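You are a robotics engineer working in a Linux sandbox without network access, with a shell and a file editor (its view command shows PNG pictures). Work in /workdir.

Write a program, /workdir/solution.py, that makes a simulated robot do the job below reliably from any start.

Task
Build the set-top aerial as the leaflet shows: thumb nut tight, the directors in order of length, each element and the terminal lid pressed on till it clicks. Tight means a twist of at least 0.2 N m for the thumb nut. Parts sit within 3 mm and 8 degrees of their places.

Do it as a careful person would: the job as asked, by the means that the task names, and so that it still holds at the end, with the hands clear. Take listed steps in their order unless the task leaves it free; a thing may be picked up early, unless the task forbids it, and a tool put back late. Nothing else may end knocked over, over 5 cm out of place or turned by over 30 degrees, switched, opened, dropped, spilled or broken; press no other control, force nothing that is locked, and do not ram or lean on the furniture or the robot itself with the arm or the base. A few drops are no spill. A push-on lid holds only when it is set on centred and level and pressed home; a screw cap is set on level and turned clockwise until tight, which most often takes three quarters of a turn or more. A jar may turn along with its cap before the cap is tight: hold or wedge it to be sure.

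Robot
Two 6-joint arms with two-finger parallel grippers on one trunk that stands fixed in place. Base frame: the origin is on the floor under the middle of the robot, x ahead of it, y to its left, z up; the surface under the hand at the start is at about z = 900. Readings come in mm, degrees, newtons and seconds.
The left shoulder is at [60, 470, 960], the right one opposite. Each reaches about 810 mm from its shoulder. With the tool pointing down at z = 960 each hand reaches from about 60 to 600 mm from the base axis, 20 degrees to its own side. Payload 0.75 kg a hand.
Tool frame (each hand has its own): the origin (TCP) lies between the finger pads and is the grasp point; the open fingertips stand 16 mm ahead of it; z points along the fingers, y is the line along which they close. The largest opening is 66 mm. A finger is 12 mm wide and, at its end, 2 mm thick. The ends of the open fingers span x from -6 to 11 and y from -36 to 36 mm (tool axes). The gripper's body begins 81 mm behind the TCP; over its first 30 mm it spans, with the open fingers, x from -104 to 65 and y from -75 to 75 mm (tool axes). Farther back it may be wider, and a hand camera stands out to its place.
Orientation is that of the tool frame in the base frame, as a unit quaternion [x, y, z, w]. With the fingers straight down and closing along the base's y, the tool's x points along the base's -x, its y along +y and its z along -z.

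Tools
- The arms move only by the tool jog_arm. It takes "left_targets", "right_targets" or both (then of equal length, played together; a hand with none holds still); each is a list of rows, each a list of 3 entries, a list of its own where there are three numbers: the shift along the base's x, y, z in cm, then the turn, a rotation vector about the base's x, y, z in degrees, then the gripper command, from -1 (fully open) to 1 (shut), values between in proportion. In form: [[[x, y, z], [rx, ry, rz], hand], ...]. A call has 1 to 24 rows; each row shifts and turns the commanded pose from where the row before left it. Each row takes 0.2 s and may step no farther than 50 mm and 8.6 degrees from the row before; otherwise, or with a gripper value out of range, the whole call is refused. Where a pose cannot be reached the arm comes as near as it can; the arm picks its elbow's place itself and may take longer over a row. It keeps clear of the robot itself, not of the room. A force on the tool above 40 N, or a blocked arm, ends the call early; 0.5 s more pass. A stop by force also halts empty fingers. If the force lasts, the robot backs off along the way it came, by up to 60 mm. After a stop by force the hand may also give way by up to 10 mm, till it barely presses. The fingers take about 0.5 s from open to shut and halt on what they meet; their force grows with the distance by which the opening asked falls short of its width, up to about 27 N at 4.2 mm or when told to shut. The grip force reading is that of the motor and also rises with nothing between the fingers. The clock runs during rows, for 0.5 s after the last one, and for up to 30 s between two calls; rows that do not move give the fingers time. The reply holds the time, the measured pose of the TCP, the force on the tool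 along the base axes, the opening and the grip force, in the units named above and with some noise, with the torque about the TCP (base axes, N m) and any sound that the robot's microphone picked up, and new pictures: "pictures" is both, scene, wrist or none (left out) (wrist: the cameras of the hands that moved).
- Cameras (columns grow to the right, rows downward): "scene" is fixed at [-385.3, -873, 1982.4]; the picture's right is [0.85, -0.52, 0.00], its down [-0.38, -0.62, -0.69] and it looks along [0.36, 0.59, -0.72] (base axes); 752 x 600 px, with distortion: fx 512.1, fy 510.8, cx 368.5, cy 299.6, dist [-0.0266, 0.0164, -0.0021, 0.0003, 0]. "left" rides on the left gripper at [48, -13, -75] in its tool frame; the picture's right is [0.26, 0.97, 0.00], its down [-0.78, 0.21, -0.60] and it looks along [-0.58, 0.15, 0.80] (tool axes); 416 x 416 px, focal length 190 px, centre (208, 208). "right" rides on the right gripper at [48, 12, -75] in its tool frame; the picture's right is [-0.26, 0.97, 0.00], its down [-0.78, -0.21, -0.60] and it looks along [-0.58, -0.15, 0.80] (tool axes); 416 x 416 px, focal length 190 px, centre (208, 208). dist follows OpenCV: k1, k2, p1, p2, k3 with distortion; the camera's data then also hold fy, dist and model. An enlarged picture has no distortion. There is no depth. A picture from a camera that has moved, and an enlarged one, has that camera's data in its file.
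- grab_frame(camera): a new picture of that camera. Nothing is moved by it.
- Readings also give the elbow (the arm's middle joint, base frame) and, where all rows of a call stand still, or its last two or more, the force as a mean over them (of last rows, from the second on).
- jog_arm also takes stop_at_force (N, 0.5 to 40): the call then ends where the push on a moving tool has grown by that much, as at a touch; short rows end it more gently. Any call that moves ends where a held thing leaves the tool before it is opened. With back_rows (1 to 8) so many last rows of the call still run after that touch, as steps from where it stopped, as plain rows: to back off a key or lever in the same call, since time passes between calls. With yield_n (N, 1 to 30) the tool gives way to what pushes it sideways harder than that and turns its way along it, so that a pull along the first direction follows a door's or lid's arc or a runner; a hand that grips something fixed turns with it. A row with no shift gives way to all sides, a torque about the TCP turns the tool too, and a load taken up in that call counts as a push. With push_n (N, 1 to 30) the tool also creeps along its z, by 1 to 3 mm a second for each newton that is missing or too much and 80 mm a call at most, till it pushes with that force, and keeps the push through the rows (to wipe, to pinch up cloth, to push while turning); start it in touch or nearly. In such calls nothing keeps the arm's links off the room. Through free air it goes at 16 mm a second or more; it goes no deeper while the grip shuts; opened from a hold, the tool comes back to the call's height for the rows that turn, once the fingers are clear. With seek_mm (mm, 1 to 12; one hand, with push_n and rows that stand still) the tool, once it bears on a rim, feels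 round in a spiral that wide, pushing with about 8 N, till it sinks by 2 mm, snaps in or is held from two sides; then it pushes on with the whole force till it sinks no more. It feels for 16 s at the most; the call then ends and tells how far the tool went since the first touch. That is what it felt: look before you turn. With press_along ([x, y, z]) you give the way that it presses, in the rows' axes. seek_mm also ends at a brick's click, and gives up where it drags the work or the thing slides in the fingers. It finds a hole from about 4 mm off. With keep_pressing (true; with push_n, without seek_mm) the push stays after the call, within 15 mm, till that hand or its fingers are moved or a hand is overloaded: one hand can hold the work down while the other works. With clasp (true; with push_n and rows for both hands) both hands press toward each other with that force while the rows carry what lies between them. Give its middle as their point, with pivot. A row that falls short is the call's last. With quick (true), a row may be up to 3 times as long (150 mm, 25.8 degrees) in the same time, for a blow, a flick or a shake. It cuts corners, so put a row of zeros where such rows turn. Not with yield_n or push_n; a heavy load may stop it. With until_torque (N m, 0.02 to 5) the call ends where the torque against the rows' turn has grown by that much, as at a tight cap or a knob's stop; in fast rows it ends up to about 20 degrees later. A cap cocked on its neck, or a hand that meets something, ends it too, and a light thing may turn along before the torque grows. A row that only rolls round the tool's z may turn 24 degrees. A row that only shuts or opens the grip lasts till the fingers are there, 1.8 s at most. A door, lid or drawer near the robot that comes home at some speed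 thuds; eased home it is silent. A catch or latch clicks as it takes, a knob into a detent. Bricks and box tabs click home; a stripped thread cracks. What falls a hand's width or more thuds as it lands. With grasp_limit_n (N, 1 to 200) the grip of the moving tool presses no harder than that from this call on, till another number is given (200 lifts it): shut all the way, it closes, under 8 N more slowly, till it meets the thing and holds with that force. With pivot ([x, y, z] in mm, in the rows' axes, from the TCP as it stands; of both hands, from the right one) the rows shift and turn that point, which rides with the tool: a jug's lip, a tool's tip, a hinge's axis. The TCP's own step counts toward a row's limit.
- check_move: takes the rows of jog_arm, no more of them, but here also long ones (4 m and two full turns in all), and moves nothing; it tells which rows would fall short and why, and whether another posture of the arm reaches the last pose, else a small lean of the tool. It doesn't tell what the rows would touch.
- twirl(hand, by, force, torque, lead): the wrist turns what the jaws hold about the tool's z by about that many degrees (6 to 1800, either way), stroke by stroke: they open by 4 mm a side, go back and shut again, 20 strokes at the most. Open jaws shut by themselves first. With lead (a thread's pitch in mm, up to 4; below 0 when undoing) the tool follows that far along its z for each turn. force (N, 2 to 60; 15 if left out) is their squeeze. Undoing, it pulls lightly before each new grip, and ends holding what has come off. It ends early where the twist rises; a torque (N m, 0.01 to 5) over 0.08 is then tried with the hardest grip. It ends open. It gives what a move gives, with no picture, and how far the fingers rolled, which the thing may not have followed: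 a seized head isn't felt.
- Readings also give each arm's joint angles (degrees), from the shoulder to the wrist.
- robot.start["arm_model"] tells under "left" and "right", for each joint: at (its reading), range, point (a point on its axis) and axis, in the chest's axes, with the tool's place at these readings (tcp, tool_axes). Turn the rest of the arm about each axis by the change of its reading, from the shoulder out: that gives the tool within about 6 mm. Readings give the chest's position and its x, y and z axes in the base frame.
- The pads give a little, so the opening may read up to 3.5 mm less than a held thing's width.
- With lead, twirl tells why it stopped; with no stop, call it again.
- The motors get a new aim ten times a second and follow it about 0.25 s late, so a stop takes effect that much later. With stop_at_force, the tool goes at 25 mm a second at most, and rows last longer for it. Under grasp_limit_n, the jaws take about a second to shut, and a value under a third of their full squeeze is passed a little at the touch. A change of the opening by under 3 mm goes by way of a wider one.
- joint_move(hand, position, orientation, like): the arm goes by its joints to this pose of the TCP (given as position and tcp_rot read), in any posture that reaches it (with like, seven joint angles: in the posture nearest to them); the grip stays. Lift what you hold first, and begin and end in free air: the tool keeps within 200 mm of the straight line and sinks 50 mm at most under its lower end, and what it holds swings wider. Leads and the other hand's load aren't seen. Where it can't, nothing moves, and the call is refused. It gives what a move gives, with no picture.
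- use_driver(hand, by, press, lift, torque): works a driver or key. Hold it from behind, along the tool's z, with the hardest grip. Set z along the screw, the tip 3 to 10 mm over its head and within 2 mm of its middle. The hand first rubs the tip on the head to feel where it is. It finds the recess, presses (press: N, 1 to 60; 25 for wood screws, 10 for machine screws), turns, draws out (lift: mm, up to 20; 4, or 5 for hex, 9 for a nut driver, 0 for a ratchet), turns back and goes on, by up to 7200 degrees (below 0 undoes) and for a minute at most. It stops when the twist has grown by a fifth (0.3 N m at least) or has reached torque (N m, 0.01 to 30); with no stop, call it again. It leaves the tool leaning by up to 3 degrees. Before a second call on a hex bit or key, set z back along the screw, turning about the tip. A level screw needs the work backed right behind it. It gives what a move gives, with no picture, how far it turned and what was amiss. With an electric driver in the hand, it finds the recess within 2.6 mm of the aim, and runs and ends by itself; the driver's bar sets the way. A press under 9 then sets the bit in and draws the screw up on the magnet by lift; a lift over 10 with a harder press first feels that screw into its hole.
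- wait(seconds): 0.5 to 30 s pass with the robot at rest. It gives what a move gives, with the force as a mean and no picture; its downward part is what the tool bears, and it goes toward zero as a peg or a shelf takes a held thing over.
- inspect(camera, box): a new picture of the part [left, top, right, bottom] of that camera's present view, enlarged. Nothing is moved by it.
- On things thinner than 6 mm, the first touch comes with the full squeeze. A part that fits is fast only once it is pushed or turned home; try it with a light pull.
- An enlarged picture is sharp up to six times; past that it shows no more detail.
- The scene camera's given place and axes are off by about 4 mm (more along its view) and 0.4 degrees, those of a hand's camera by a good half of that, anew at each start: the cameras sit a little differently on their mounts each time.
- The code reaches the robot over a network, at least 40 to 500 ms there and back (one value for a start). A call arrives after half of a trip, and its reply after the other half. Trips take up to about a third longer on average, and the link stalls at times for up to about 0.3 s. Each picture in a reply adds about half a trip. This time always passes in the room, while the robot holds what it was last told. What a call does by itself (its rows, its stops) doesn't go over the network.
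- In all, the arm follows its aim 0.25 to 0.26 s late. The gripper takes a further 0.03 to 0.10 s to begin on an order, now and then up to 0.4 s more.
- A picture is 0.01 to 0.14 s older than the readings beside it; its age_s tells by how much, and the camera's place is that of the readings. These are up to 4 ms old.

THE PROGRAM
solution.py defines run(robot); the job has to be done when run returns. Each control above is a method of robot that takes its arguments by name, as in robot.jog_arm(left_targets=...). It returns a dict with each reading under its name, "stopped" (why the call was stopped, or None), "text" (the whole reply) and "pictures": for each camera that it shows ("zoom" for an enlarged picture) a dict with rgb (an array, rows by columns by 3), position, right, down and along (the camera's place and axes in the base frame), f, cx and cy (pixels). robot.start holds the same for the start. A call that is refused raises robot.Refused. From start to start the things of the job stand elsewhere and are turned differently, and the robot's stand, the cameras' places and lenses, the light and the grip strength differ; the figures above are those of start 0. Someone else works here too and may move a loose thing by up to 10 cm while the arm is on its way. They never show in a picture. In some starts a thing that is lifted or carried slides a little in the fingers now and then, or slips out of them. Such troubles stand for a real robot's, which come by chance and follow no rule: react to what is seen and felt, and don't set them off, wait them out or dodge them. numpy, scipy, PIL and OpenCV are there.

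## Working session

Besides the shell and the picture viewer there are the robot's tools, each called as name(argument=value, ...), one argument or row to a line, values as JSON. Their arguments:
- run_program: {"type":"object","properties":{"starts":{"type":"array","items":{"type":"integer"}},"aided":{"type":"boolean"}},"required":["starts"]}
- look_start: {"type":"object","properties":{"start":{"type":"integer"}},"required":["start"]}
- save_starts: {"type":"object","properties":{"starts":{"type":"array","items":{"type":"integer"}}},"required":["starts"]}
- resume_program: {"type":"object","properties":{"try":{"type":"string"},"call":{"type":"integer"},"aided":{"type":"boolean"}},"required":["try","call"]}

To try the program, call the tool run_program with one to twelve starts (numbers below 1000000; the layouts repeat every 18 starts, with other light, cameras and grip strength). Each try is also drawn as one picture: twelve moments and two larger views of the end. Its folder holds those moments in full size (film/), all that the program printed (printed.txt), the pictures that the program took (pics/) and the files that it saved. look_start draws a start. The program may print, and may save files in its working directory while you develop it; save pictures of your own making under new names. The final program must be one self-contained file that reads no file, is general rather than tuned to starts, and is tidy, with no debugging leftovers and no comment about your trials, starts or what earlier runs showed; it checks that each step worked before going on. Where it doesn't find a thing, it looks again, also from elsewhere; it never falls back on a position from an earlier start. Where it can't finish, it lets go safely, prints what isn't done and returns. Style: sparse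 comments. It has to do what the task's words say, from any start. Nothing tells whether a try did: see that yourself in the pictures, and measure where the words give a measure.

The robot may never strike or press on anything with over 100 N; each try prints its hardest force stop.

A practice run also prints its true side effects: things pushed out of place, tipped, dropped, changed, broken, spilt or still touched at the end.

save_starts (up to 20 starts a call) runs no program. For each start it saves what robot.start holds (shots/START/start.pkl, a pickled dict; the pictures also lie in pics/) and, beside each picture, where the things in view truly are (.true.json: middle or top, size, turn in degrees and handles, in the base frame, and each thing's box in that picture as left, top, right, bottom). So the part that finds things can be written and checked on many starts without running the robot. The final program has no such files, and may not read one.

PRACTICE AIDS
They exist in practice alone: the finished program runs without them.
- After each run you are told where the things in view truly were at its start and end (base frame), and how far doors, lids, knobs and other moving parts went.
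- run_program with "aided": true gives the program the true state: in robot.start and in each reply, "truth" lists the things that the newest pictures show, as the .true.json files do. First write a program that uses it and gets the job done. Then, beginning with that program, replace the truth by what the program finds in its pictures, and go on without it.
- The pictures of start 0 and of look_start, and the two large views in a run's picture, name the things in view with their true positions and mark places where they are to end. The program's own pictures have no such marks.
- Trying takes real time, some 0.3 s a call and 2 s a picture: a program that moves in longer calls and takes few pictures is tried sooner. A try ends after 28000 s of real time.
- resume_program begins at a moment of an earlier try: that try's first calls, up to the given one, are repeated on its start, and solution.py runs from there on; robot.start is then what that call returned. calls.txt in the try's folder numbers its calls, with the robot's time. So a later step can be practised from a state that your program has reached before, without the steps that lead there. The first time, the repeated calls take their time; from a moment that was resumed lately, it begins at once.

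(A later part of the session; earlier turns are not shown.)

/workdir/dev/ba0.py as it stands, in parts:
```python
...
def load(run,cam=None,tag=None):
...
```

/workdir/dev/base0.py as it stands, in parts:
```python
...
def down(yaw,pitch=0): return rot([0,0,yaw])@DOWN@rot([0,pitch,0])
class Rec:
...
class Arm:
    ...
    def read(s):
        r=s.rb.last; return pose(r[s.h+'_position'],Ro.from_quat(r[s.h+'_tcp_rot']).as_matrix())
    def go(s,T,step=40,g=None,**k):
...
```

```bash
cd /workdir; mkdir -p src; cat > src/a_geom.py <<'E'
"""Builds the set-top aerial with two arms.

The arms calibrate themselves from their hand cameras, every part is located by fitting
its shape to pictures, and each fitting is watched and checked before the next one.
Units: mm, degrees, newtons.
"""
import itertools

import cv2
import numpy as np
from scipy import ndimage
from scipy.optimize import least_squares
from scipy.spatial import ConvexHull, cKDTree
from scipy.spatial.transform import Rotation

TABLE = 900.0
EX, EY, EZ = np.eye(3)
inv = np.linalg.inv


# ---------------------------------------------------------------- geometry

def norm(v):
    return np.linalg.norm(v, axis=-1)


def unit(v):
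    v = np.asarray(v, float)
    return v / np.maximum(norm(v), 1e-9)[..., None]


def rot(vector):
    return Rotation.from_rotvec(np.array(vector, float), degrees=True).as_matrix()


def rotvec(R):
    return Rotation.from_matrix(R[..., :3, :3]).as_rotvec(degrees=True)


def pose(p=(0, 0, 0), R=np.eye(3)):
    T = np.zeros(np.broadcast_shapes(np.shape(p)[:-1], R.shape[:-2]) + (4, 4))
    T[..., :3, :3], T[..., :3, 3], T[..., 3, 3] = R, p, 1
    return T


def spin(axis, angle):
    """Pose(s) turned about coordinate axis 0, 1 or 2."""
    c, s = np.cos(np.radians(angle)), np.sin(np.radians(angle))
    T = np.zeros(np.shape(angle) + (4, 4)) + np.eye(4)
    i, j = (axis + 1) % 3, (axis + 2) % 3
    T[..., i, i], T[..., i, j], T[..., j, i], T[..., j, j] = c, -s, s, c
    return T


def shift(x=0.0, y=0.0, z=0.0):
    return pose((x, y, z))


def apply(T, points):
    points = np.asarray(points, float)
    if points.ndim == 1:
        return T[..., :3, :3] @ points + T[..., :3, 3]
    return points @ np.swapaxes(T[..., :3, :3], -1, -2) + T[..., None, :3, 3]


def nudged(T, step):
    return pose(T[:3, 3] + step[..., :3], rot(step[..., 3:]) @ T[:3, :3])


def offset(A, B):
    """Shift and turn, in the parent's axes, that lead from pose B to pose A."""
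    turn = rotvec(A[..., :3, :3] @ np.swapaxes(B[..., :3, :3], -1, -2))
    return np.concatenate([A[..., :3, 3] - B[..., :3, 3], turn], -1)


def angle(a, b):
    return np.degrees(np.arccos(np.clip(np.sum(unit(a) * unit(b), -1), -1, 1)))


def heading(v):
    return np.degrees(np.arctan2(v[..., 1], v[..., 0]))


def swing(a, b):
    """The shortest rotation that takes direction a to direction b."""
    return rot(unit(np.cross(a, b)) * angle(a, b))


# ---------------------------------------------------------------- kinematics

UPPER_ARM, FOREARM, HAND_LENGTH = (60.0, 0.0, 300.0), 300.0, 199.8


def forward(q, shoulder, side):
    """Poses of the elbow, the wrist and the tool."""
    q = np.asarray(q, float)
    elbow = pose(shoulder) @ spin(2, -side * q[..., 0]) @ spin(1, q[..., 1]) @ pose(UPPER_ARM)
    wrist = elbow @ spin(1, q[..., 2]) @ shift(z=FOREARM) @ spin(2, -side * q[..., 3])
    tool = wrist @ spin(1, q[..., 4]) @ spin(2, -side * q[..., 5]) @ shift(z=HAND_LENGTH)
    return elbow, wrist, tool


def inverse(T, shoulder, side):
    """Joint angles for tool pose(s); NaN where the arm is too short."""
    w = T[..., :3, 3] - HAND_LENGTH * T[..., :3, 2] - shoulder
    upper = norm(UPPER_ARM)
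    kink = np.degrees(np.arctan2(UPPER_ARM[0], UPPER_ARM[2]))
    c = (np.sum(w * w, -1) - upper ** 2 - FOREARM ** 2) / (2 * upper * FOREARM)
    bend = np.arccos(np.where(np.abs(c) <= 1, c, np.nan))
    lean = np.degrees(np.arctan2(norm(w[..., :2]), w[..., 2])
                      - np.arctan2(FOREARM * np.sin(bend), upper + FOREARM * np.cos(bend)))
    yaw, bend = heading(w), np.degrees(bend)
    M = spin(1, -lean - bend) @ spin(2, -yaw) @ T
    roll = heading(M[..., :2, 2])
    pitch = np.degrees(np.arccos(np.clip(M[..., 2, 2], -1, 1)))
    twist = np.degrees(np.arctan2(M[..., 2, 1], -M[..., 2, 0]))
    return np.stack([-side * yaw, lean - kink, bend + kink, -side * roll, pitch, -side * twist], -1)
E
cat > solution.py <<'E'
import sys; sys.path.insert(0,'/workdir/dev'); sys.path.insert(0,'/workdir/src')
from base0 import Rec,Arm,down,pickle
from a_geom import *
def run(robot):
    rb=Rec(robot); R=Arm(rb,'right'); sh=np.array([60,-470,960.]); rng=np.random.default_rng(0); out=[]
    ik=lambda T:inverse(T,sh,-1); fk=lambda q:forward(q,sh,-1)[2]
    def send(qs,tag,**k):
        rows=[];q0=ik(R.read());T0=R.read()
        prev=T0
        for dq in qs:
            T=fk(q0+dq); o=offset(T,prev); prev=T; rows.append([list(o[:3]/10),list(o[3:]),-1])
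        r=rb.jog_arm(right_targets=rows,**k); R.cmd=R.read()
        out.append(dict(tag=tag,dq=np.array(qs),q0=q0,q1=ik(R.read()),T0=T0,T1=R.read(),F=r.get('right_mean force',r['right_contact_force']),M=r['right_moment'],goal=goal))
        return ik(R.read())-q0
    D=np.array([.2,.45,.3,.3,.3,.3])
    for P in ([300,-330,1060],[300,-60,1060]):
        R.go(pose(P,down(10))); base=R.read(); goal=base
        for sg in (1,-1,1):
            for i in range(9): send([np.full(6,.2*sg)],'sweep')
        s=np.ones(6)
        for i in range(8):
            goal=pose(rng.normal(0,2,3))@base
            for k in range(4):
                e=ik(goal)-ik(R.read()); sn=np.where(np.abs(e)>.04,np.sign(e),s); c=e+D*(sn-s)
                m=send([c,c],'hyst%d'%k); s=np.clip(s+(c-m)/D,-1,1)
        for i in range(8):
            goal=pose(rng.normal(0,2,3))@base
            for k in range(3):
                e=ik(goal)-ik(R.read())
                send([e+D*a for a in (2.2,-2,1.8,-1.6,1.4,-1.2,1,-.8,.6,-.4,0)],'dith%d'%k)
    pickle.dump(out,open('fric.pkl','wb'))
E
```

```text
(no output)
```

run_program(
  starts=[9,12],
  aided=true,
)

```text
start 9: the program ran to its end; ended at 256 s after 168 calls; force stops 0; side effects: none; picture: runs/007_start9/film.png
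truly, at the start (base frame, mm): aerial foot middle [507.0, -7.0, 923.0], turned -89.0 degrees; mast middle [393.0, -212.0, 963.0], turned 23.0 degrees; boom middle [326.0, 33.0, 907.0], turned -88.0 degrees; thumb nut middle [306.0, -269.0, 909.0], turned -23.0 degrees; reflector middle [455.0, -450.0, 954.0], turned -90.0 degrees; dipole middle [455.0, -390.0, 930.0], turned -90.0 degrees; director middle [492.0, 322.0, 926.0], turned -88.0 degrees; director middle [424.0, 468.0, 911.0], turned -171.0 degrees; director middle [495.0, 250.0, 926.0], turned -88.0 degrees; director middle [491.0, 358.0, 926.0], turned -88.0 degrees; director middle [496.0, 214.0, 926.0], turned -88.0 degrees; director middle [333.0, 322.0, 911.0], turned 0.0 degrees; director middle [436.0, 165.0, 911.0], turned -92.0 degrees; terminal lid middle [460.0, -178.0, 908.0], turned -109.0 degrees; director board middle [492.0, 322.0, 912.0], turned -88.0 degrees; fittings board middle [455.0, -370.0, 915.0], turned -90.0 degrees
truly, at the end (base frame, mm): aerial foot middle [507.0, -7.0, 923.0], turned -89.0 degrees; mast middle [393.0, -212.0, 963.0], turned 23.0 degrees; boom middle [326.0, 33.0, 907.0], turned -88.0 degrees; thumb nut middle [306.0, -269.0, 909.0], turned -23.0 degrees; reflector middle [455.0, -450.0, 954.0], turned -90.0 degrees; dipole middle [455.0, -390.0, 930.0], turned -90.0 degrees; director middle [492.0, 322.0, 926.0], turned -88.0 degrees; director middle [424.0, 468.0, 911.0], turned -171.0 degrees; director middle [495.0, 250.0, 926.0], turned -88.0 degrees; director middle [491.0, 358.0, 926.0], turned -88.0 degrees; director middle [496.0, 214.0, 926.0], turned -88.0 degrees; director middle [333.0, 322.0, 911.0], turned 0.0 degrees; director middle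 [436.0, 165.0, 911.0], turned -92.0 degrees; terminal lid middle [460.0, -178.0, 908.0], turned -109.0 degrees; director board middle [492.0, 322.0, 912.0], turned -88.0 degrees; fittings board middle [455.0, -370.0, 915.0], turned -90.0 degrees

start 12: the program ran to its end; ended at 247 s after 168 calls; force stops 0; side effects: none; picture: runs/007_start12/film.png
truly, at the start (base frame, mm): aerial foot middle [518.0, -104.0, 923.0], turned 118.0 degrees; mast middle [497.0, -310.0, 971.0], turned -93.0 degrees; boom middle [328.0, 32.0, 907.0], turned -92.0 degrees; thumb nut middle [450.0, -310.0, 915.0], turned -90.0 degrees; reflector middle [455.0, -450.0, 954.0], turned -90.0 degrees; dipole middle [455.0, -390.0, 930.0], turned -90.0 degrees; director middle [477.0, 332.0, 926.0], turned -93.0 degrees; director middle [416.0, 486.0, 911.0], turned -109.0 degrees; director middle [473.0, 260.0, 926.0], turned -93.0 degrees; director middle [405.0, 162.0, 912.0], turned -155.0 degrees; director middle [281.0, 179.0, 911.0], turned -170.0 degrees; director middle [481.0, 404.0, 926.0], turned -93.0 degrees; director middle [533.0, 158.0, 911.0], turned 90.0 degrees; terminal lid middle [357.0, -283.0, 916.0], turned 152.0 degrees; director board middle [477.0, 332.0, 912.0], turned -93.0 degrees; fittings board middle [455.0, -370.0, 915.0], turned -90.0 degrees
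truly, at the end (base frame, mm): aerial foot middle [518.0, -104.0, 923.0], turned 118.0 degrees; mast middle [497.0, -310.0, 971.0], turned -93.0 degrees; boom middle [328.0, 32.0, 907.0], turned -92.0 degrees; thumb nut middle [450.0, -310.0, 915.0], turned -90.0 degrees; reflector middle [455.0, -450.0, 954.0], turned -90.0 degrees; dipole middle [455.0, -390.0, 930.0], turned -90.0 degrees; director middle [477.0, 332.0, 926.0], turned -93.0 degrees; director middle [416.0, 486.0, 911.0], turned -109.0 degrees; director middle [473.0, 260.0, 926.0], turned -93.0 degrees; director middle [405.0, 162.0, 912.0], turned -155.0 degrees; director middle [281.0, 179.0, 911.0], turned -170.0 degrees; director middle [481.0, 404.0, 926.0], turned -93.0 degrees; director middle [533.0, 158.0, 911.0], turned 90.0 degrees; terminal lid middle [357.0, -283.0, 916.0], turned 152.0 degrees; director board middle [477.0, 332.0, 912.0], turned -93.0 degrees; fittings board middle [455.0, -370.0, 915.0], turned -90.0 degrees
```

```bash
cd /workdir; python3 - <<'E'
import sys,pickle; sys.path.insert(0,'src')
from a_geom import *
np.set_printoptions(precision=2,suppress=True,linewidth=200)
for s in (9,12):
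    o=pickle.load(open(f'runs/007_start{s}/fric.pkl','rb')); n=len(o)//2
    for part in (o[:n],o[n:]):
        sw=[x for x in part if x['tag']=='sweep']
        lag=np.cumsum([x['dq'][-1]-(x['q1']-x['q0']) for x in sw],0)
        print(s,'2d',lag[5:9].mean(0)-lag[15:18].mean(0),lag[24:].mean(0)-lag[15:18].mean(0))
        if s==9: print((lag[8:]-lag[8]).T)
        for t in ['hyst0','hyst1','hyst2','hyst3','dith0','dith1','dith2']:
            e=np.array([offset(x['T1'],x['goal']) for x in part if x['tag']==t])
            print('  ',t,np.sqrt((e**2).mean(0)),norm(e[:,:2]))
E
```

```text
9 2d [0.36 1.17 0.79 0.29 0.46 0.1 ] [0.47 1.14 0.67 0.18 0.52 0.03]
[[ 0.   -0.04 -0.23 -0.31 -0.22 -0.25 -0.35 -0.39 -0.31 -0.3  -0.05  0.08  0.15  0.18  0.02  0.17  0.01  0.22  0.16]
 [ 0.   -0.25 -0.5  -0.66 -0.85 -0.94 -1.11 -1.16 -1.21 -1.03 -0.78 -0.53 -0.36 -0.17 -0.18  0.07 -0.03  0.08 -0.03]
 [ 0.   -0.24 -0.41 -0.6  -0.68 -0.83 -0.73 -0.75 -0.73 -0.92 -0.55 -0.38 -0.17  0.04  0.07 -0.21 -0.12 -0.15 -0.11]
 [ 0.   -0.39 -0.23 -0.11 -0.34 -0.39 -0.29 -0.34 -0.39 -0.41 -0.26 -0.21 -0.17 -0.22 -0.07 -0.17 -0.09 -0.34 -0.16]
 [ 0.   -0.27 -0.24 -0.39 -0.57 -0.37 -0.54 -0.51 -0.52 -0.19 -0.05 -0.18 -0.01 -0.08 -0.11  0.16  0.07  0.18  0.1 ]
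 [ 0.   -0.04 -0.23 -0.19  0.01 -0.26 -0.37 -0.41 -0.22 -0.21  0.04  0.04  0.11  0.15 -0.13  0.04 -0.35 -0.13 -0.29]]
   hyst0 [0.7  0.92 0.94 0.32 0.19 0.3 ] [1.15 1.58 1.2  1.16 1.36 1.02 0.42 1.01]
   hyst1 [0.82 1.08 0.73 0.21 0.33 0.18] [1.18 1.59 2.33 1.12 0.15 1.05 1.33 1.11]
   hyst2 [0.75 0.84 0.58 0.3  0.14 0.14] [0.48 0.42 1.32 0.06 0.63 2.11 0.61 1.68]
   hyst3 [0.94 0.93 0.89 0.27 0.33 0.18] [1.35 1.17 1.17 1.05 1.38 1.22 1.77 1.33]
   dith0 [1.12 0.56 0.81 0.13 0.09 0.08] [2.61 1.67 0.94 0.53 0.85 0.12 0.66 0.79]
   dith1 [0.5  0.65 0.44 0.12 0.06 0.11] [1.02 0.73 0.4  0.91 0.78 0.73 0.7  1.09]
   dith2 [0.47 0.53 0.28 0.09 0.12 0.11] [0.7  0.51 0.97 0.52 1.03 0.71 0.39 0.56]
9 2d [0.36 1.67 0.04 0.23 0.55 0.04] [ 0.33  1.46  0.09  0.19  0.5  -0.01]
[[ 0.   -0.22 -0.43 -0.35 -0.47 -0.3  -0.27 -0.37 -0.33 -0.49 -0.31 -0.06 -0.08 -0.11 -0.14  0.   -0.1   0.04 -0.12]
 [ 0.   -0.15 -0.46 -0.63 -0.89 -1.11 -1.18 -1.46 -1.56 -1.81 -1.48 -1.35 -1.06 -0.86 -0.72 -0.45 -0.29 -0.06 -0.08]
 [ 0.   -0.32 -0.34 -0.6  -0.35 -0.23 -0.19 -0.07 -0.36 -0.09 -0.03  0.05  0.1  -0.25  0.02  0.08 -0.21 -0.11  0.09]
 [ 0.   -0.19  0.03 -0.12  0.15 -0.12  0.06  0.02 -0.24 -0.03  0.23 -0.04  0.18  0.06  0.35  0.1   0.25 -0.08  0.16]
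 [ 0.   -0.13 -0.4  -0.42 -0.44 -0.59 -0.49 -0.55 -0.25 -0.45  0.08  0.15  0.15  0.13 -0.02  0.09  0.25  0.05 -0.04]
 [ 0.    0.01 -0.13 -0.04  0.01  0.29  0.14  0.07  0.1   0.12  0.31  0.49  0.02  0.27  0.26  0.33  0.11  0.16  0.02]]
   hyst0 [1.46 1.25 2.74 0.29 0.31 0.15] [3.55 2.01 1.32 1.51 0.24 0.6  1.64 2.43]
   hyst1 [1.05 0.75 1.37 0.19 0.23 0.32] [1.68 1.46 0.96 0.92 1.05 1.24 1.67 1.09]
   hyst2 [0.69 0.94 1.63 0.29 0.3  0.15] [1.86 0.33 1.26 1.42 1.29 1.08 0.78 0.45]
   hyst3 [0.83 1.29 0.84 0.33 0.2  0.2 ] [2.27 1.12 0.72 0.99 0.59 1.34 1.98 2.21]
   dith0 [1.2  1.17 4.41 0.45 0.13 0.24] [2.36 1.43 1.77 1.36 1.84 1.49 1.54 1.33]
   dith1 [0.61 0.45 1.17 0.15 0.19 0.17] [0.97 0.54 1.06 0.34 0.62 1.21 0.5  0.1 ]
   dith2 [0.62 0.42 1.23 0.2  0.13 0.16] [1.35 0.5  0.32 0.58 0.75 0.96 0.67 0.25]
12 2d [0.32 1.09 0.7  0.17 0.41 0.34] [0.39 1.07 0.67 0.03 0.45 0.42]
   hyst0 [0.8  1.56 1.06 0.27 0.31 0.28] [4.15 0.95 0.44 0.71 0.64 0.33 2.19 0.79]
   hyst1 [0.5  0.81 0.83 0.1  0.15 0.2 ] [1.5  0.45 0.52 1.16 1.17 0.69 0.71 0.9 ]
   hyst2 [0.68 0.87 1.3  0.3  0.33 0.24] [1.69 1.53 0.11 1.26 0.6  1.23 0.82 0.63]
   hyst3 [0.63 0.89 1.05 0.17 0.29 0.18] [0.58 0.33 1.38 1.28 1.2  0.92 1.51 0.95]
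   dith0 [0.92 0.41 1.53 0.23 0.21 0.15] [2.01 0.82 0.33 1.45 0.94 0.49 0.25 0.23]
   dith1 [0.85 0.47 0.68 0.05 0.16 0.07] [0.58 0.35 1.12 1.66 1.17 0.87 0.47 0.87]
   dith2 [0.48 0.39 0.59 0.09 0.12 0.13] [0.78 0.46 0.78 0.45 0.26 0.62 0.42 0.91]
12 2d [0.33 1.56 0.63 0.41 0.32 0.33] [0.34 1.7  0.17 0.3  0.8  0.26]
   hyst0 [1.49 1.2  2.17 0.24 0.21 0.19] [3.49 0.85 1.81 1.54 1.17 1.03 2.02 2.03]
   hyst1 [1.   0.9  1.53 0.21 0.2  0.22] [1.3  2.27 0.39 1.82 0.99 1.45 0.27 1.03]
   hyst2 [0.77 0.88 1.61 0.26 0.33 0.22] [1.15 1.55 1.55 1.27 0.85 1.18 0.46 0.92]
   hyst3 [0.46 1.09 1.05 0.31 0.13 0.18] [0.8  1.01 0.65 1.18 2.04 1.79 0.67 0.13]
   dith0 [0.81 1.29 4.13 0.48 0.36 0.11] [2.1  1.11 1.94 0.77 1.86 0.84 1.2  1.72]
   dith1 [0.43 0.85 1.57 0.13 0.1  0.19] [1.12 0.44 0.32 0.7  0.46 1.73 0.95 1.07]
   dith2 [0.58 0.92 2.86 0.35 0.24 0.16] [1.56 0.53 1.08 1.11 0.56 1.48 1.31 0.45]
```

```bash
cd /workdir; python3 - <<'E'
import sys,pickle,json,glob; sys.path.insert(0,'src')
from a_geom import *
seen={}
for s in range(18):
    d=pickle.load(open(f'shots/{s}/start.pkl','rb'))
    print(s,d['left_position'],d['right_position'],d['right_joint angles'],d['arm_model']['right']['point'][1],d['chest position'],d['pictures']['left']['f'],d['pictures']['right']['f'],d['pictures']['left'].get('dist'))
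for f in glob.glob('runs/*/rec/*.pkl'):
    d=pickle.load(open(f,'rb'))
    for t in d['state'].get('truth',[]): seen.setdefault(t['name'],(f[5:17],t['centre'],t['size'],t['foot_top_z']))
for k,v in seen.items(): print(k,v)
E
```

```text
0 [276.6, 84.8, 1113.5] [296.4, -192.6, 1114.8] [49.5, 2.6, 0.0, 76.4, 0.0, 101.9, 49.4] [60.0, -470.0, 0.0] [-0.0, -0.0, 960.0] 189.8 189.8 None
1 [278.5, 74.2, 1114.7] [306.5, -176.0, 1115.4] [50.0, 6.5, 0.0, 71.2, 0.0, 103.1, 49.8] [60.0, -470.0, 0.0] [0.0, 0.0, 960.1] 189.8 189.8 None
2 [291.1, 201.5, 1114.5] [276.3, -81.9, 1113.1] [60.8, 20.9, 0.0, 51.0, 0.1, 109.1, 60.5] [60.0, -470.0, 0.0] [0.0, 0.0, 960.0] 189.8 189.8 None
3 [264.9, 116.2, 1115.2] [270.2, -101.7, 1115.2] [60.3, 15.7, 0.0, 58.4, 0.0, 106.8, 60.0] [60.0, -470.0, 0.0] [-0.1, -0.1, 960.1] 189.8 189.8 None
4 [265.5, 113.5, 1115.0] [268.4, -106.8, 1114.5] [60.1, 14.5, 0.0, 60.3, 0.0, 106.2, 59.9] [60.0, -470.0, 0.0] [0.0, -0.1, 960.0] 189.8 189.8 None
5 [311.9, 166.6, 1115.4] [275.4, -86.3, 1114.5] [60.7, 19.8, 0.0, 52.3, -0.1, 108.8, 60.4] [60.0, -470.0, 0.0] [-0.0, -0.1, 960.2] 189.8 189.8 None
6 [342.3, 446.7, 1115.4] [301.1, -470.9, 1157.3] [-0.1, -19.1, 0.0, 90.8, -0.1, 108.9, -0.1] [60.0, -470.0, 0.0] [0.1, -0.1, 960.0] 189.8 189.8 None
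7 [302.4, 182.4, 1115.2] [274.1, -90.2, 1114.7] [60.6, 18.8, 0.0, 53.9, 0.1, 108.3, 60.4] [60.0, -470.0, 0.0] [0.0, -0.0, 959.9] 189.8 189.8 None
8 [275.6, 87.1, 1138.2] [320.9, -724.2, 1103.0] [-44.2, 2.6, 0.0, 78.7, -0.1, 100.3, -44.2] [60.0, -470.0, 0.0] [0.0, -0.1, 959.9] 189.8 189.8 None
9 [323.7, 264.8, 1115.3] [284.2, -48.3, 1113.3] [62.0, 32.6, 0.0, 31.3, 0.0, 117.1, 61.6] [60.0, -470.0, 0.0] [0.1, 0.0, 959.9] 189.8 189.8 None
10 [282.6, 57.3, 1114.6] [294.2, -196.1, 1151.2] [49.4, 3.7, 0.0, 67.7, 0.1, 109.4, 49.3] [60.0, -470.0, 0.0] [-0.1, -0.2, 960.0] 189.8 189.8 None
11 [271.2, 228.1, 1145.4] [285.4, -47.0, 1114.5] [62.0, 33.8, 0.0, 28.7, 0.0, 118.4, 61.7] [60.0, -470.0, 0.0] [0.1, -0.0, 959.8] 189.8 189.8 None
12 [309.5, 171.2, 1115.1] [270.4, -100.5, 1114.6] [60.3, 15.9, 0.0, 58.1, 0.1, 106.8, 60.0] [60.0, -470.0, 0.0] [0.0, 0.2, 959.9] 189.8 189.8 None
13 [300.5, 186.8, 1115.7] [277.3, -78.5, 1114.7] [60.9, 22.0, 0.0, 48.7, 0.1, 110.2, 60.6] [60.0, -470.0, 0.0] [0.1, -0.0, 960.0] 189.8 189.8 None
14 [272.9, 94.7, 1114.8] [257.6, -131.1, 1137.7] [59.8, 9.8, 0.0, 62.4, -0.1, 108.6, 59.6] [60.0, -470.0, 0.0] [0.1, 0.0, 960.0] 189.8 189.8 None
15 [318.6, 271.5, 1116.1] [301.0, -470.3, 1157.1] [0.1, -19.1, 0.0, 90.9, -0.2, 108.9, -0.1] [60.0, -470.0, 0.0] [-0.1, 0.1, 960.0] 189.8 189.8 None
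16 [311.3, 168.4, 1115.4] [279.1, -73.9, 1114.5] [61.0, 23.5, 0.0, 46.4, 0.1, 111.0, 60.8] [60.0, -470.0, 0.0] [0.1, -0.0, 960.0] 189.8 189.8 None
17 [283.3, 212.2, 1116.2] [300.9, -469.2, 1156.9] [0.1, -19.1, 0.0, 90.9, 0.1, 108.9, 0.1] [60.0, -470.0, 0.0] [0.0, -0.1, 960.0] 189.8 189.8 NoneTraceback (most recent call last):
  File "<stdin>", line 9, in <module>
KeyError: 'size'
```

```bash
cd /workdir; python3 - <<'E'
import sys,pickle,json,glob
seen={}
for f in glob.glob('runs/005_start7/rec/*.pkl')+glob.glob('runs/005_start15/rec/*.pkl'):
    d=pickle.load(open(f,'rb'))
    for t in d['state'].get('truth',[]): seen.setdefault(t['name'],(f[5:17],[v for k,v in t.items() if k not in('box','name')]))
for k,v in seen.items(): print(k,v)
E
cat > src/b_arm.py <<'E'


JOINT_LOW = np.array([-100, -70, 20, -120, 12, -168])
JOINT_HIGH = np.array([100, 66, 165, 120, 120, 168])
FULL_OPENING = 66.0


class Trouble(Exception):
    """A step did not go as it should."""


def fingers_down(yaw=0.0, pitch=0.0, roll=0.0):
    return spin(2, yaw) @ spin(1, 180 + np.asarray(pitch)) @ spin(0, roll)


class Arm:
    """One arm. Poses are true ones: the readings corrected by the calibration."""

    def __init__(self, rig, name):
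        self.rig, self.name, self.side = rig, name, 1 if name == "left" else -1
        start = rig.state
        model = start["arm_model"][name]
        chest = np.round(start["chest position"])
        self.shoulder = chest + model["point"][1]
        tool = pose(chest + model["tcp"], Rotation.from_matrix(np.transpose(model["tool_axes"])).as_matrix())
        self.given_mount = inv(tool) @ camera_pose(start["pictures"][name])
        self.errors = np.zeros(12)      # six joint offsets, then the camera's shift and turn
        self.slack = np.zeros(6)        # where each joint lies in its friction band, -1 to 1
        self.opening = FULL_OPENING
        self.held = None

    def fk(self, q):
        return forward(q, self.shoulder, self.side)[2]

    def ik(self, T):
        return inverse(T, self.shoulder, self.side)

    def reading(self, key):
        return np.array(self.rig.state[f"{self.name}_{key}"], float)

    @property
    def motors(self):
        return self.ik(pose(self.reading("position"), Rotation.from_quat(self.reading("tcp_rot")).as_matrix()))

    @property
    def q(self):
        return self.motors + self.errors[:6]

    @property
    def tool(self):
        return self.fk(self.q)

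    @property
    def mount(self):
        return nudged(self.given_mount, self.errors[6:])

    @property
    def width(self):
        return float(self.reading("width"))

    def margin(self, T):
        """Degrees left to the nearest joint limit; negative out of reach."""
        q = self.ik(T) - self.errors[:6]
        return np.nan_to_num(np.minimum(q - JOINT_LOW, JOINT_HIGH - q).min(-1), nan=-99)

    def friction(self, q):
        reach = norm(forward(q, self.shoulder, self.side)[1][:2, 3] - self.shoulder[:2])
        return np.array([0.18, 0.27 + reach * 0.0011, 0.33, 0.1, 0.23, 0.08])

    def rows(self, path, shake=()):
        """Rows along a joint path, leading each joint by its friction. Shaking centres the joints."""
        last, before, slack, rows = self.fk(self.motors), self.q, self.slack, []
        steps = [(q, None) for q in path] + [(path[-1], s) for s in shake]
        for q, shaken in steps:
            slack = np.clip(slack + (q - before) / 0.1, -1, 1) if shaken is None else np.zeros(6) + shaken
            aim = self.fk(q - self.errors[:6] + self.friction(q) * (slack - self.slack))
            step = offset(aim, last)
            n = int(max(norm(step[:3]) / 49, norm(step[3:]) / 8.5)) + 1
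            rows += [[list(step[:3] / 10 / n), list(step[3:] / n), 1 - 2 * self.opening / FULL_OPENING]] * n
            last, before = aim, q
        self.slack = np.clip(slack, -1, 1)
        return rows

    def line(self, goal, step=40.0, turn=7.0, start=None):
        start = self.tool if start is None else start
        way = offset(goal, start)
        n = int(max(norm(way[:3]) / step, norm(way[3:]) / turn)) + 1
        return self.ik(nudged(start, way * np.arange(1, n + 1)[:, None] / n))

    def arc(self, goal, step=42.0, turn=7.5, start=None):
        """A joint path on which the wrist unwinds the long way round where it has to."""
        q0, q1 = self.q if start is None else self.ik(start), self.ik(goal)
        probe = self.fk(np.linspace(q0, q1, 13))
        way = offset(probe[1:], probe[:-1])
        n = int(max(norm(way[:, :3]).sum() / step, norm(way[:, 3:]).sum() / turn)) + 1
        return np.linspace(q0, q1, n + 1)[1:]

    def follow(self, path, shake=(), **options):
        return self.rig.play({self: self.rows(path, shake)}, **options)


def camera_pose(picture):
    axes = np.stack([picture["right"], picture["down"], picture["along"]], 1)
    return pose(picture["position"], Rotation.from_matrix(axes).as_matrix())


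class Rig:
    """The link to the robot, with its latest readings."""

    def __init__(self, robot):
        self.robot, self.state = robot, dict(robot.start)
        self.arms = [Arm(self, "left"), Arm(self, "right")]
        self.sounds = []

    def other(self, arm):
        return self.arms[1 - self.arms.index(arm)]

    def call(self, control, **arguments):
        reply = getattr(self.robot, control)(**arguments)
        self.state.update(reply)
        return reply

    def play(self, rows, **options):
        count = max(len(r) for r in rows.values())
        rows = {arm: r + [[[0, 0, 0], [0, 0, 0], r[-1][2]]] * (count - len(r)) for arm, r in rows.items()}
        for i in range(0, count, 24):
            reply = self.call("jog_arm", **{f"{a.name}_targets": r[i:i + 24] for a, r in rows.items()}, **options)
            if reply["stopped"]:
                break
        return reply
E
cat > dev/build.py <<'E'
import glob,sys
def build():
    s=''.join(open(f).read() for f in sorted(glob.glob('/workdir/src/[a-z]_*.py')))
    open('/workdir/dev/core.py','w').write(s); return s
if __name__=='__main__': build()
E
cat > dev/rec.py <<'E'
import os,time,pickle,cv2,numpy as np
class Rec:
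    def __init__(s,robot,n=0,last=None):
        s.r=robot; s.n=n; s.last=dict(last or {}); s.last.update(robot.start); s.log=open('log.txt','w'); os.makedirs('rec',exist_ok=True); s.t0=time.time()
        s.start=robot.start; s.Refused=robot.Refused; s.tag=''; s.calls=open('calls.pkl','wb')
    def P(s,*a): print(*a,file=s.log,flush=True)
    def __getattr__(s,name):
        def f(**k):
            t=time.time()
            try: r=getattr(s.r,name)(**k)
            except s.Refused as e:
                s.P('REFUSED',name,e); raise
            s.n+=1
            s.last.update({a:b for a,b in r.items() if a!='pictures' and 'times;' not in a})
            for cam,p in (r.get('pictures') or {}).items():
                d={a:b for a,b in p.items() if a!='rgb'}; d['cam']=k.get('camera',cam); d['state']={a:b for a,b in s.last.items() if a not in('pictures','text','arm_model')}; d['tag']=s.tag
                cv2.imwrite(f'rec/{s.n:04d}_{d["cam"]}.png',p['rgb'][...,::-1]); pickle.dump(d,open(f'rec/{s.n:04d}_{d["cam"]}.pkl','wb')); p['call']=s.n
            pickle.dump((s.n,name,k,{a:b for a,b in r.items() if a!='pictures'}),s.calls); s.calls.flush()
            extra=[l for l in r['text'].split('\n') if not l.startswith(('left_','right_','chest','time','left joints','right joints')) and 'times;' not in l]
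            hs=[h for h in('left','right') if h+'_targets' in k or k.get('hand')==h]
            info=' '.join(f"{h[0].upper()} {r[h+'_position']} F{r[h+'_contact_force']} w{r[h+'_width']}/{r[h+'_gripper_force']}" for h in hs if h+'_position' in r).replace(', ',' ')
            opt={a:(np.round(b,2).tolist() if not isinstance(b,(str,bool)) else b) for a,b in k.items() if not a.endswith('targets') and a not in('box','camera','hand','pictures')}
            s.P(f'#{s.n}',name[:4],k.get('camera',''),info,opt or '',r.get('stopped') or '',extra or '')
            return r
        return f
E
python3 dev/build.py
cat > solution.py <<'E'
import sys; sys.path.insert(0,'/workdir/dev')
from core import *
from rec import *
SURVEY=[(260,150,1135,10,-10,0),(330,200,1135,-60,0,-12),(360,330,1150,-75,-12,-8),(370,470,1180,-65,0,-12),(340,600,1190,-80,-15,0),
 (260,620,1190,-10,-18,0),(330,480,1180,5,0,10),(290,340,1150,-5,-22,-8),(370,540,1190,70,-8,10),(370,400,1160,80,-15,5),(360,260,1140,65,0,12),(320,110,1125,75,0,20),(290,30,1125,0,-15,20)]
def run(robot):
    rb=Rec(robot); rig=Rig(rb); pickle.dump(robot.start,open('start.pkl','wb'))
    rb.tag='cal'
    def st(a,p): return shift(p[0],a.side*p[1],p[2])@fingers_down(a.side*p[3],p[4],a.side*p[5])
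    for k,p in enumerate(SURVEY):
        groups=[rig.arms] if p[1]>=140 else [[a] for a in rig.arms]
        for g in groups:
            rows={}
            for a in rig.arms:
                T=st(a,p if a in g else SURVEY[10]); assert a.margin(T)>0,(p,a.ik(T))
                path=a.arc(T); rows[a]=a.rows(list(path)+[path[-1]])
            rig.play(rows)
            for a in g: rig.call('grab_frame',camera=a.name)
    rb.tag='close'
    rig.play({a:a.rows(a.arc(st(a,SURVEY[7]))) for a in rig.arms})
    names=['aerial foot','mast','boom','thumb nut','reflector','dipole','director','terminal lid']
    th=sorted([t for t in robot.start['truth'] if t['name'] in names],key=lambda t:t['centre'][1])
    for a in rig.arms:
        mine=[np.array(t['centre']) for t in th if t['centre'][1]*a.side>0]
        need=[[] for _ in mine]
        c=np.array(list(itertools.product((220,300,380),np.arange(60,650,60)*a.side,(1140,),range(-90,91,30),(-20,0,20))),float)
        T=pose(c[:,:3])@fingers_down(c[:,3],c[:,4]); T=T[a.margin(T)>3]; C=T@a.mount
        X=apply(inv(C),np.array(mine)); uv=208+189.8*X[...,:2]/X[...,2:]
        vis=(X[...,2]>0)&(uv.min(-1)>40)&(uv[...,0]<376)&((uv[...,1]<125)|((abs(uv[...,0]-212)<35)&(uv[...,1]<300)))
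        d=C[:,None,:3,3]-np.array(mine); vis&=(norm(d)<480)&(angle(d,EZ)<52)
        for it in range(6):
            gain=np.stack([vis[:,i]*(len(n)<2)*(angle(d[:,i],n[0])>30 if n else 1)*(1.5-norm(d[:,i])/600) for i,n in enumerate(need)],1)
            k=np.argmax(gain.sum(1))
            if gain[k].sum()==0: break
            path=a.arc(T[k]); a.follow(list(path)+[path[-1]])
            for i in np.nonzero(gain[k])[0]:
                need[i].append(d[k,i]); hw=min(100,189.8*110/X[k,i,2]); u=np.clip(uv[k,i],hw,416-hw)
                rig.call('inspect',camera=a.name,box=[u[0]-hw,u[1]-hw,u[0]+hw,u[1]+hw])
        a.follow(a.arc(st(a,SURVEY[7])))
E
python3 - <<'E'
import sys,pickle; sys.path.insert(0,'/workdir')
from solution import *
class R: start=pickle.load(open('/workdir/shots/0/start.pkl','rb'))
rig=Rig(R)
for a in rig.arms:
    print(a.given_mount[:3,3],a.q)
    print([round(float(a.margin(shift(p[0],a.side*p[1],p[2])@fingers_down(a.side*p[3],p[4],a.side*p[5])))) for p in SURVEY])
E
```

```text
aerial foot ('005_start7/r', [[487.0, -80.0, 923.0], [260.0, 124.0, 46.0], 89.0, 0, [900.0, 946.0]])
mast ('005_start7/r', [[387.0, -614.0, 963.0], [40.0, 24.0, 126.0], 172.0, 0, [900.0, 1026.0]])
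boom ('005_start7/r', [[275.0, -105.0, 907.0], [464.0, 15.0, 15.0], -90.0, 0, [900.0, 915.0]])
thumb nut ('005_start7/r', [[447.0, -262.0, 907.0], [26.0, 26.0, 15.0], 73.0, 0, [900.0, 915.0]])
reflector ('005_start7/r', [[405.0, -550.0, 954.0], [18.0, 260.0, 79.0], -90.0, 0, [915.0, 994.0]])
dipole ('005_start7/r', [[336.0, -208.0, 915.0], [32.0, 230.0, 31.0], -2.0, 0, [900.0, 931.0]])
director ('005_start7/r', [[420.0, 220.0, 926.0], [18.0, 188.0, 23.0], -90.0, 0, [915.0, 938.0]])
terminal lid ('005_start7/r', [[405.0, -320.0, 908.0], [34.0, 44.0, 16.0], -114.0, 0, [900.0, 916.0]])
fittings board ('005_start7/r', [[405.0, -470.0, 915.0], [200.0, 280.0, 30.0], -90.0, 0, [900.0, 930.0]])
leaflet ('005_start7/r', [[711.0, -340.0, 1033.0], [420.0, 193.0, 265.0], -89.0, 0, [900.0, 1165.0]])
director board ('005_start7/r', [[420.0, 220.0, 912.0], [250.0, 200.0, 24.0], -90.0, 0, [900.0, 924.0]])
lid ('005_start7/r', [[440.0, -705.0, 1110.0], [32.0, 32.0, 13.0], -90.0, 0, [1103.0, 1116.0]])
enamel mug ('005_start15/', [[320.0, -605.0, 940.0], [118.0, 86.0, 80.0], -180.0, 0, [900.0, 980.0], [[263.0, -605.0, 951.0]]])
water bottle ('005_start15/', [[440.0, -605.0, 1006.0], [64.0, 64.0, 213.0], -90.0, 0, [900.0, 1113.0]])
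[ 48.14869042 -12.84993844 -74.83684048] [ 6.06739667e+01  2.02516082e+01  5.17730794e+01 -5.43761824e-02
  1.08998923e+02  6.04275409e+01]
[19, 17, 29, 19, 1, 16, 8, 27, 19, 15, 28, 32, 36]
[ 47.70549167  12.17890983 -74.13528323] [ 4.95682496e+01  2.52348948e+00  7.64248329e+01 -1.09116477e-02
  1.01946584e+02  4.94514827e+01]
[19, 17, 29, 19, 1, 16, 8, 27, 19, 15, 28, 32, 36]
```

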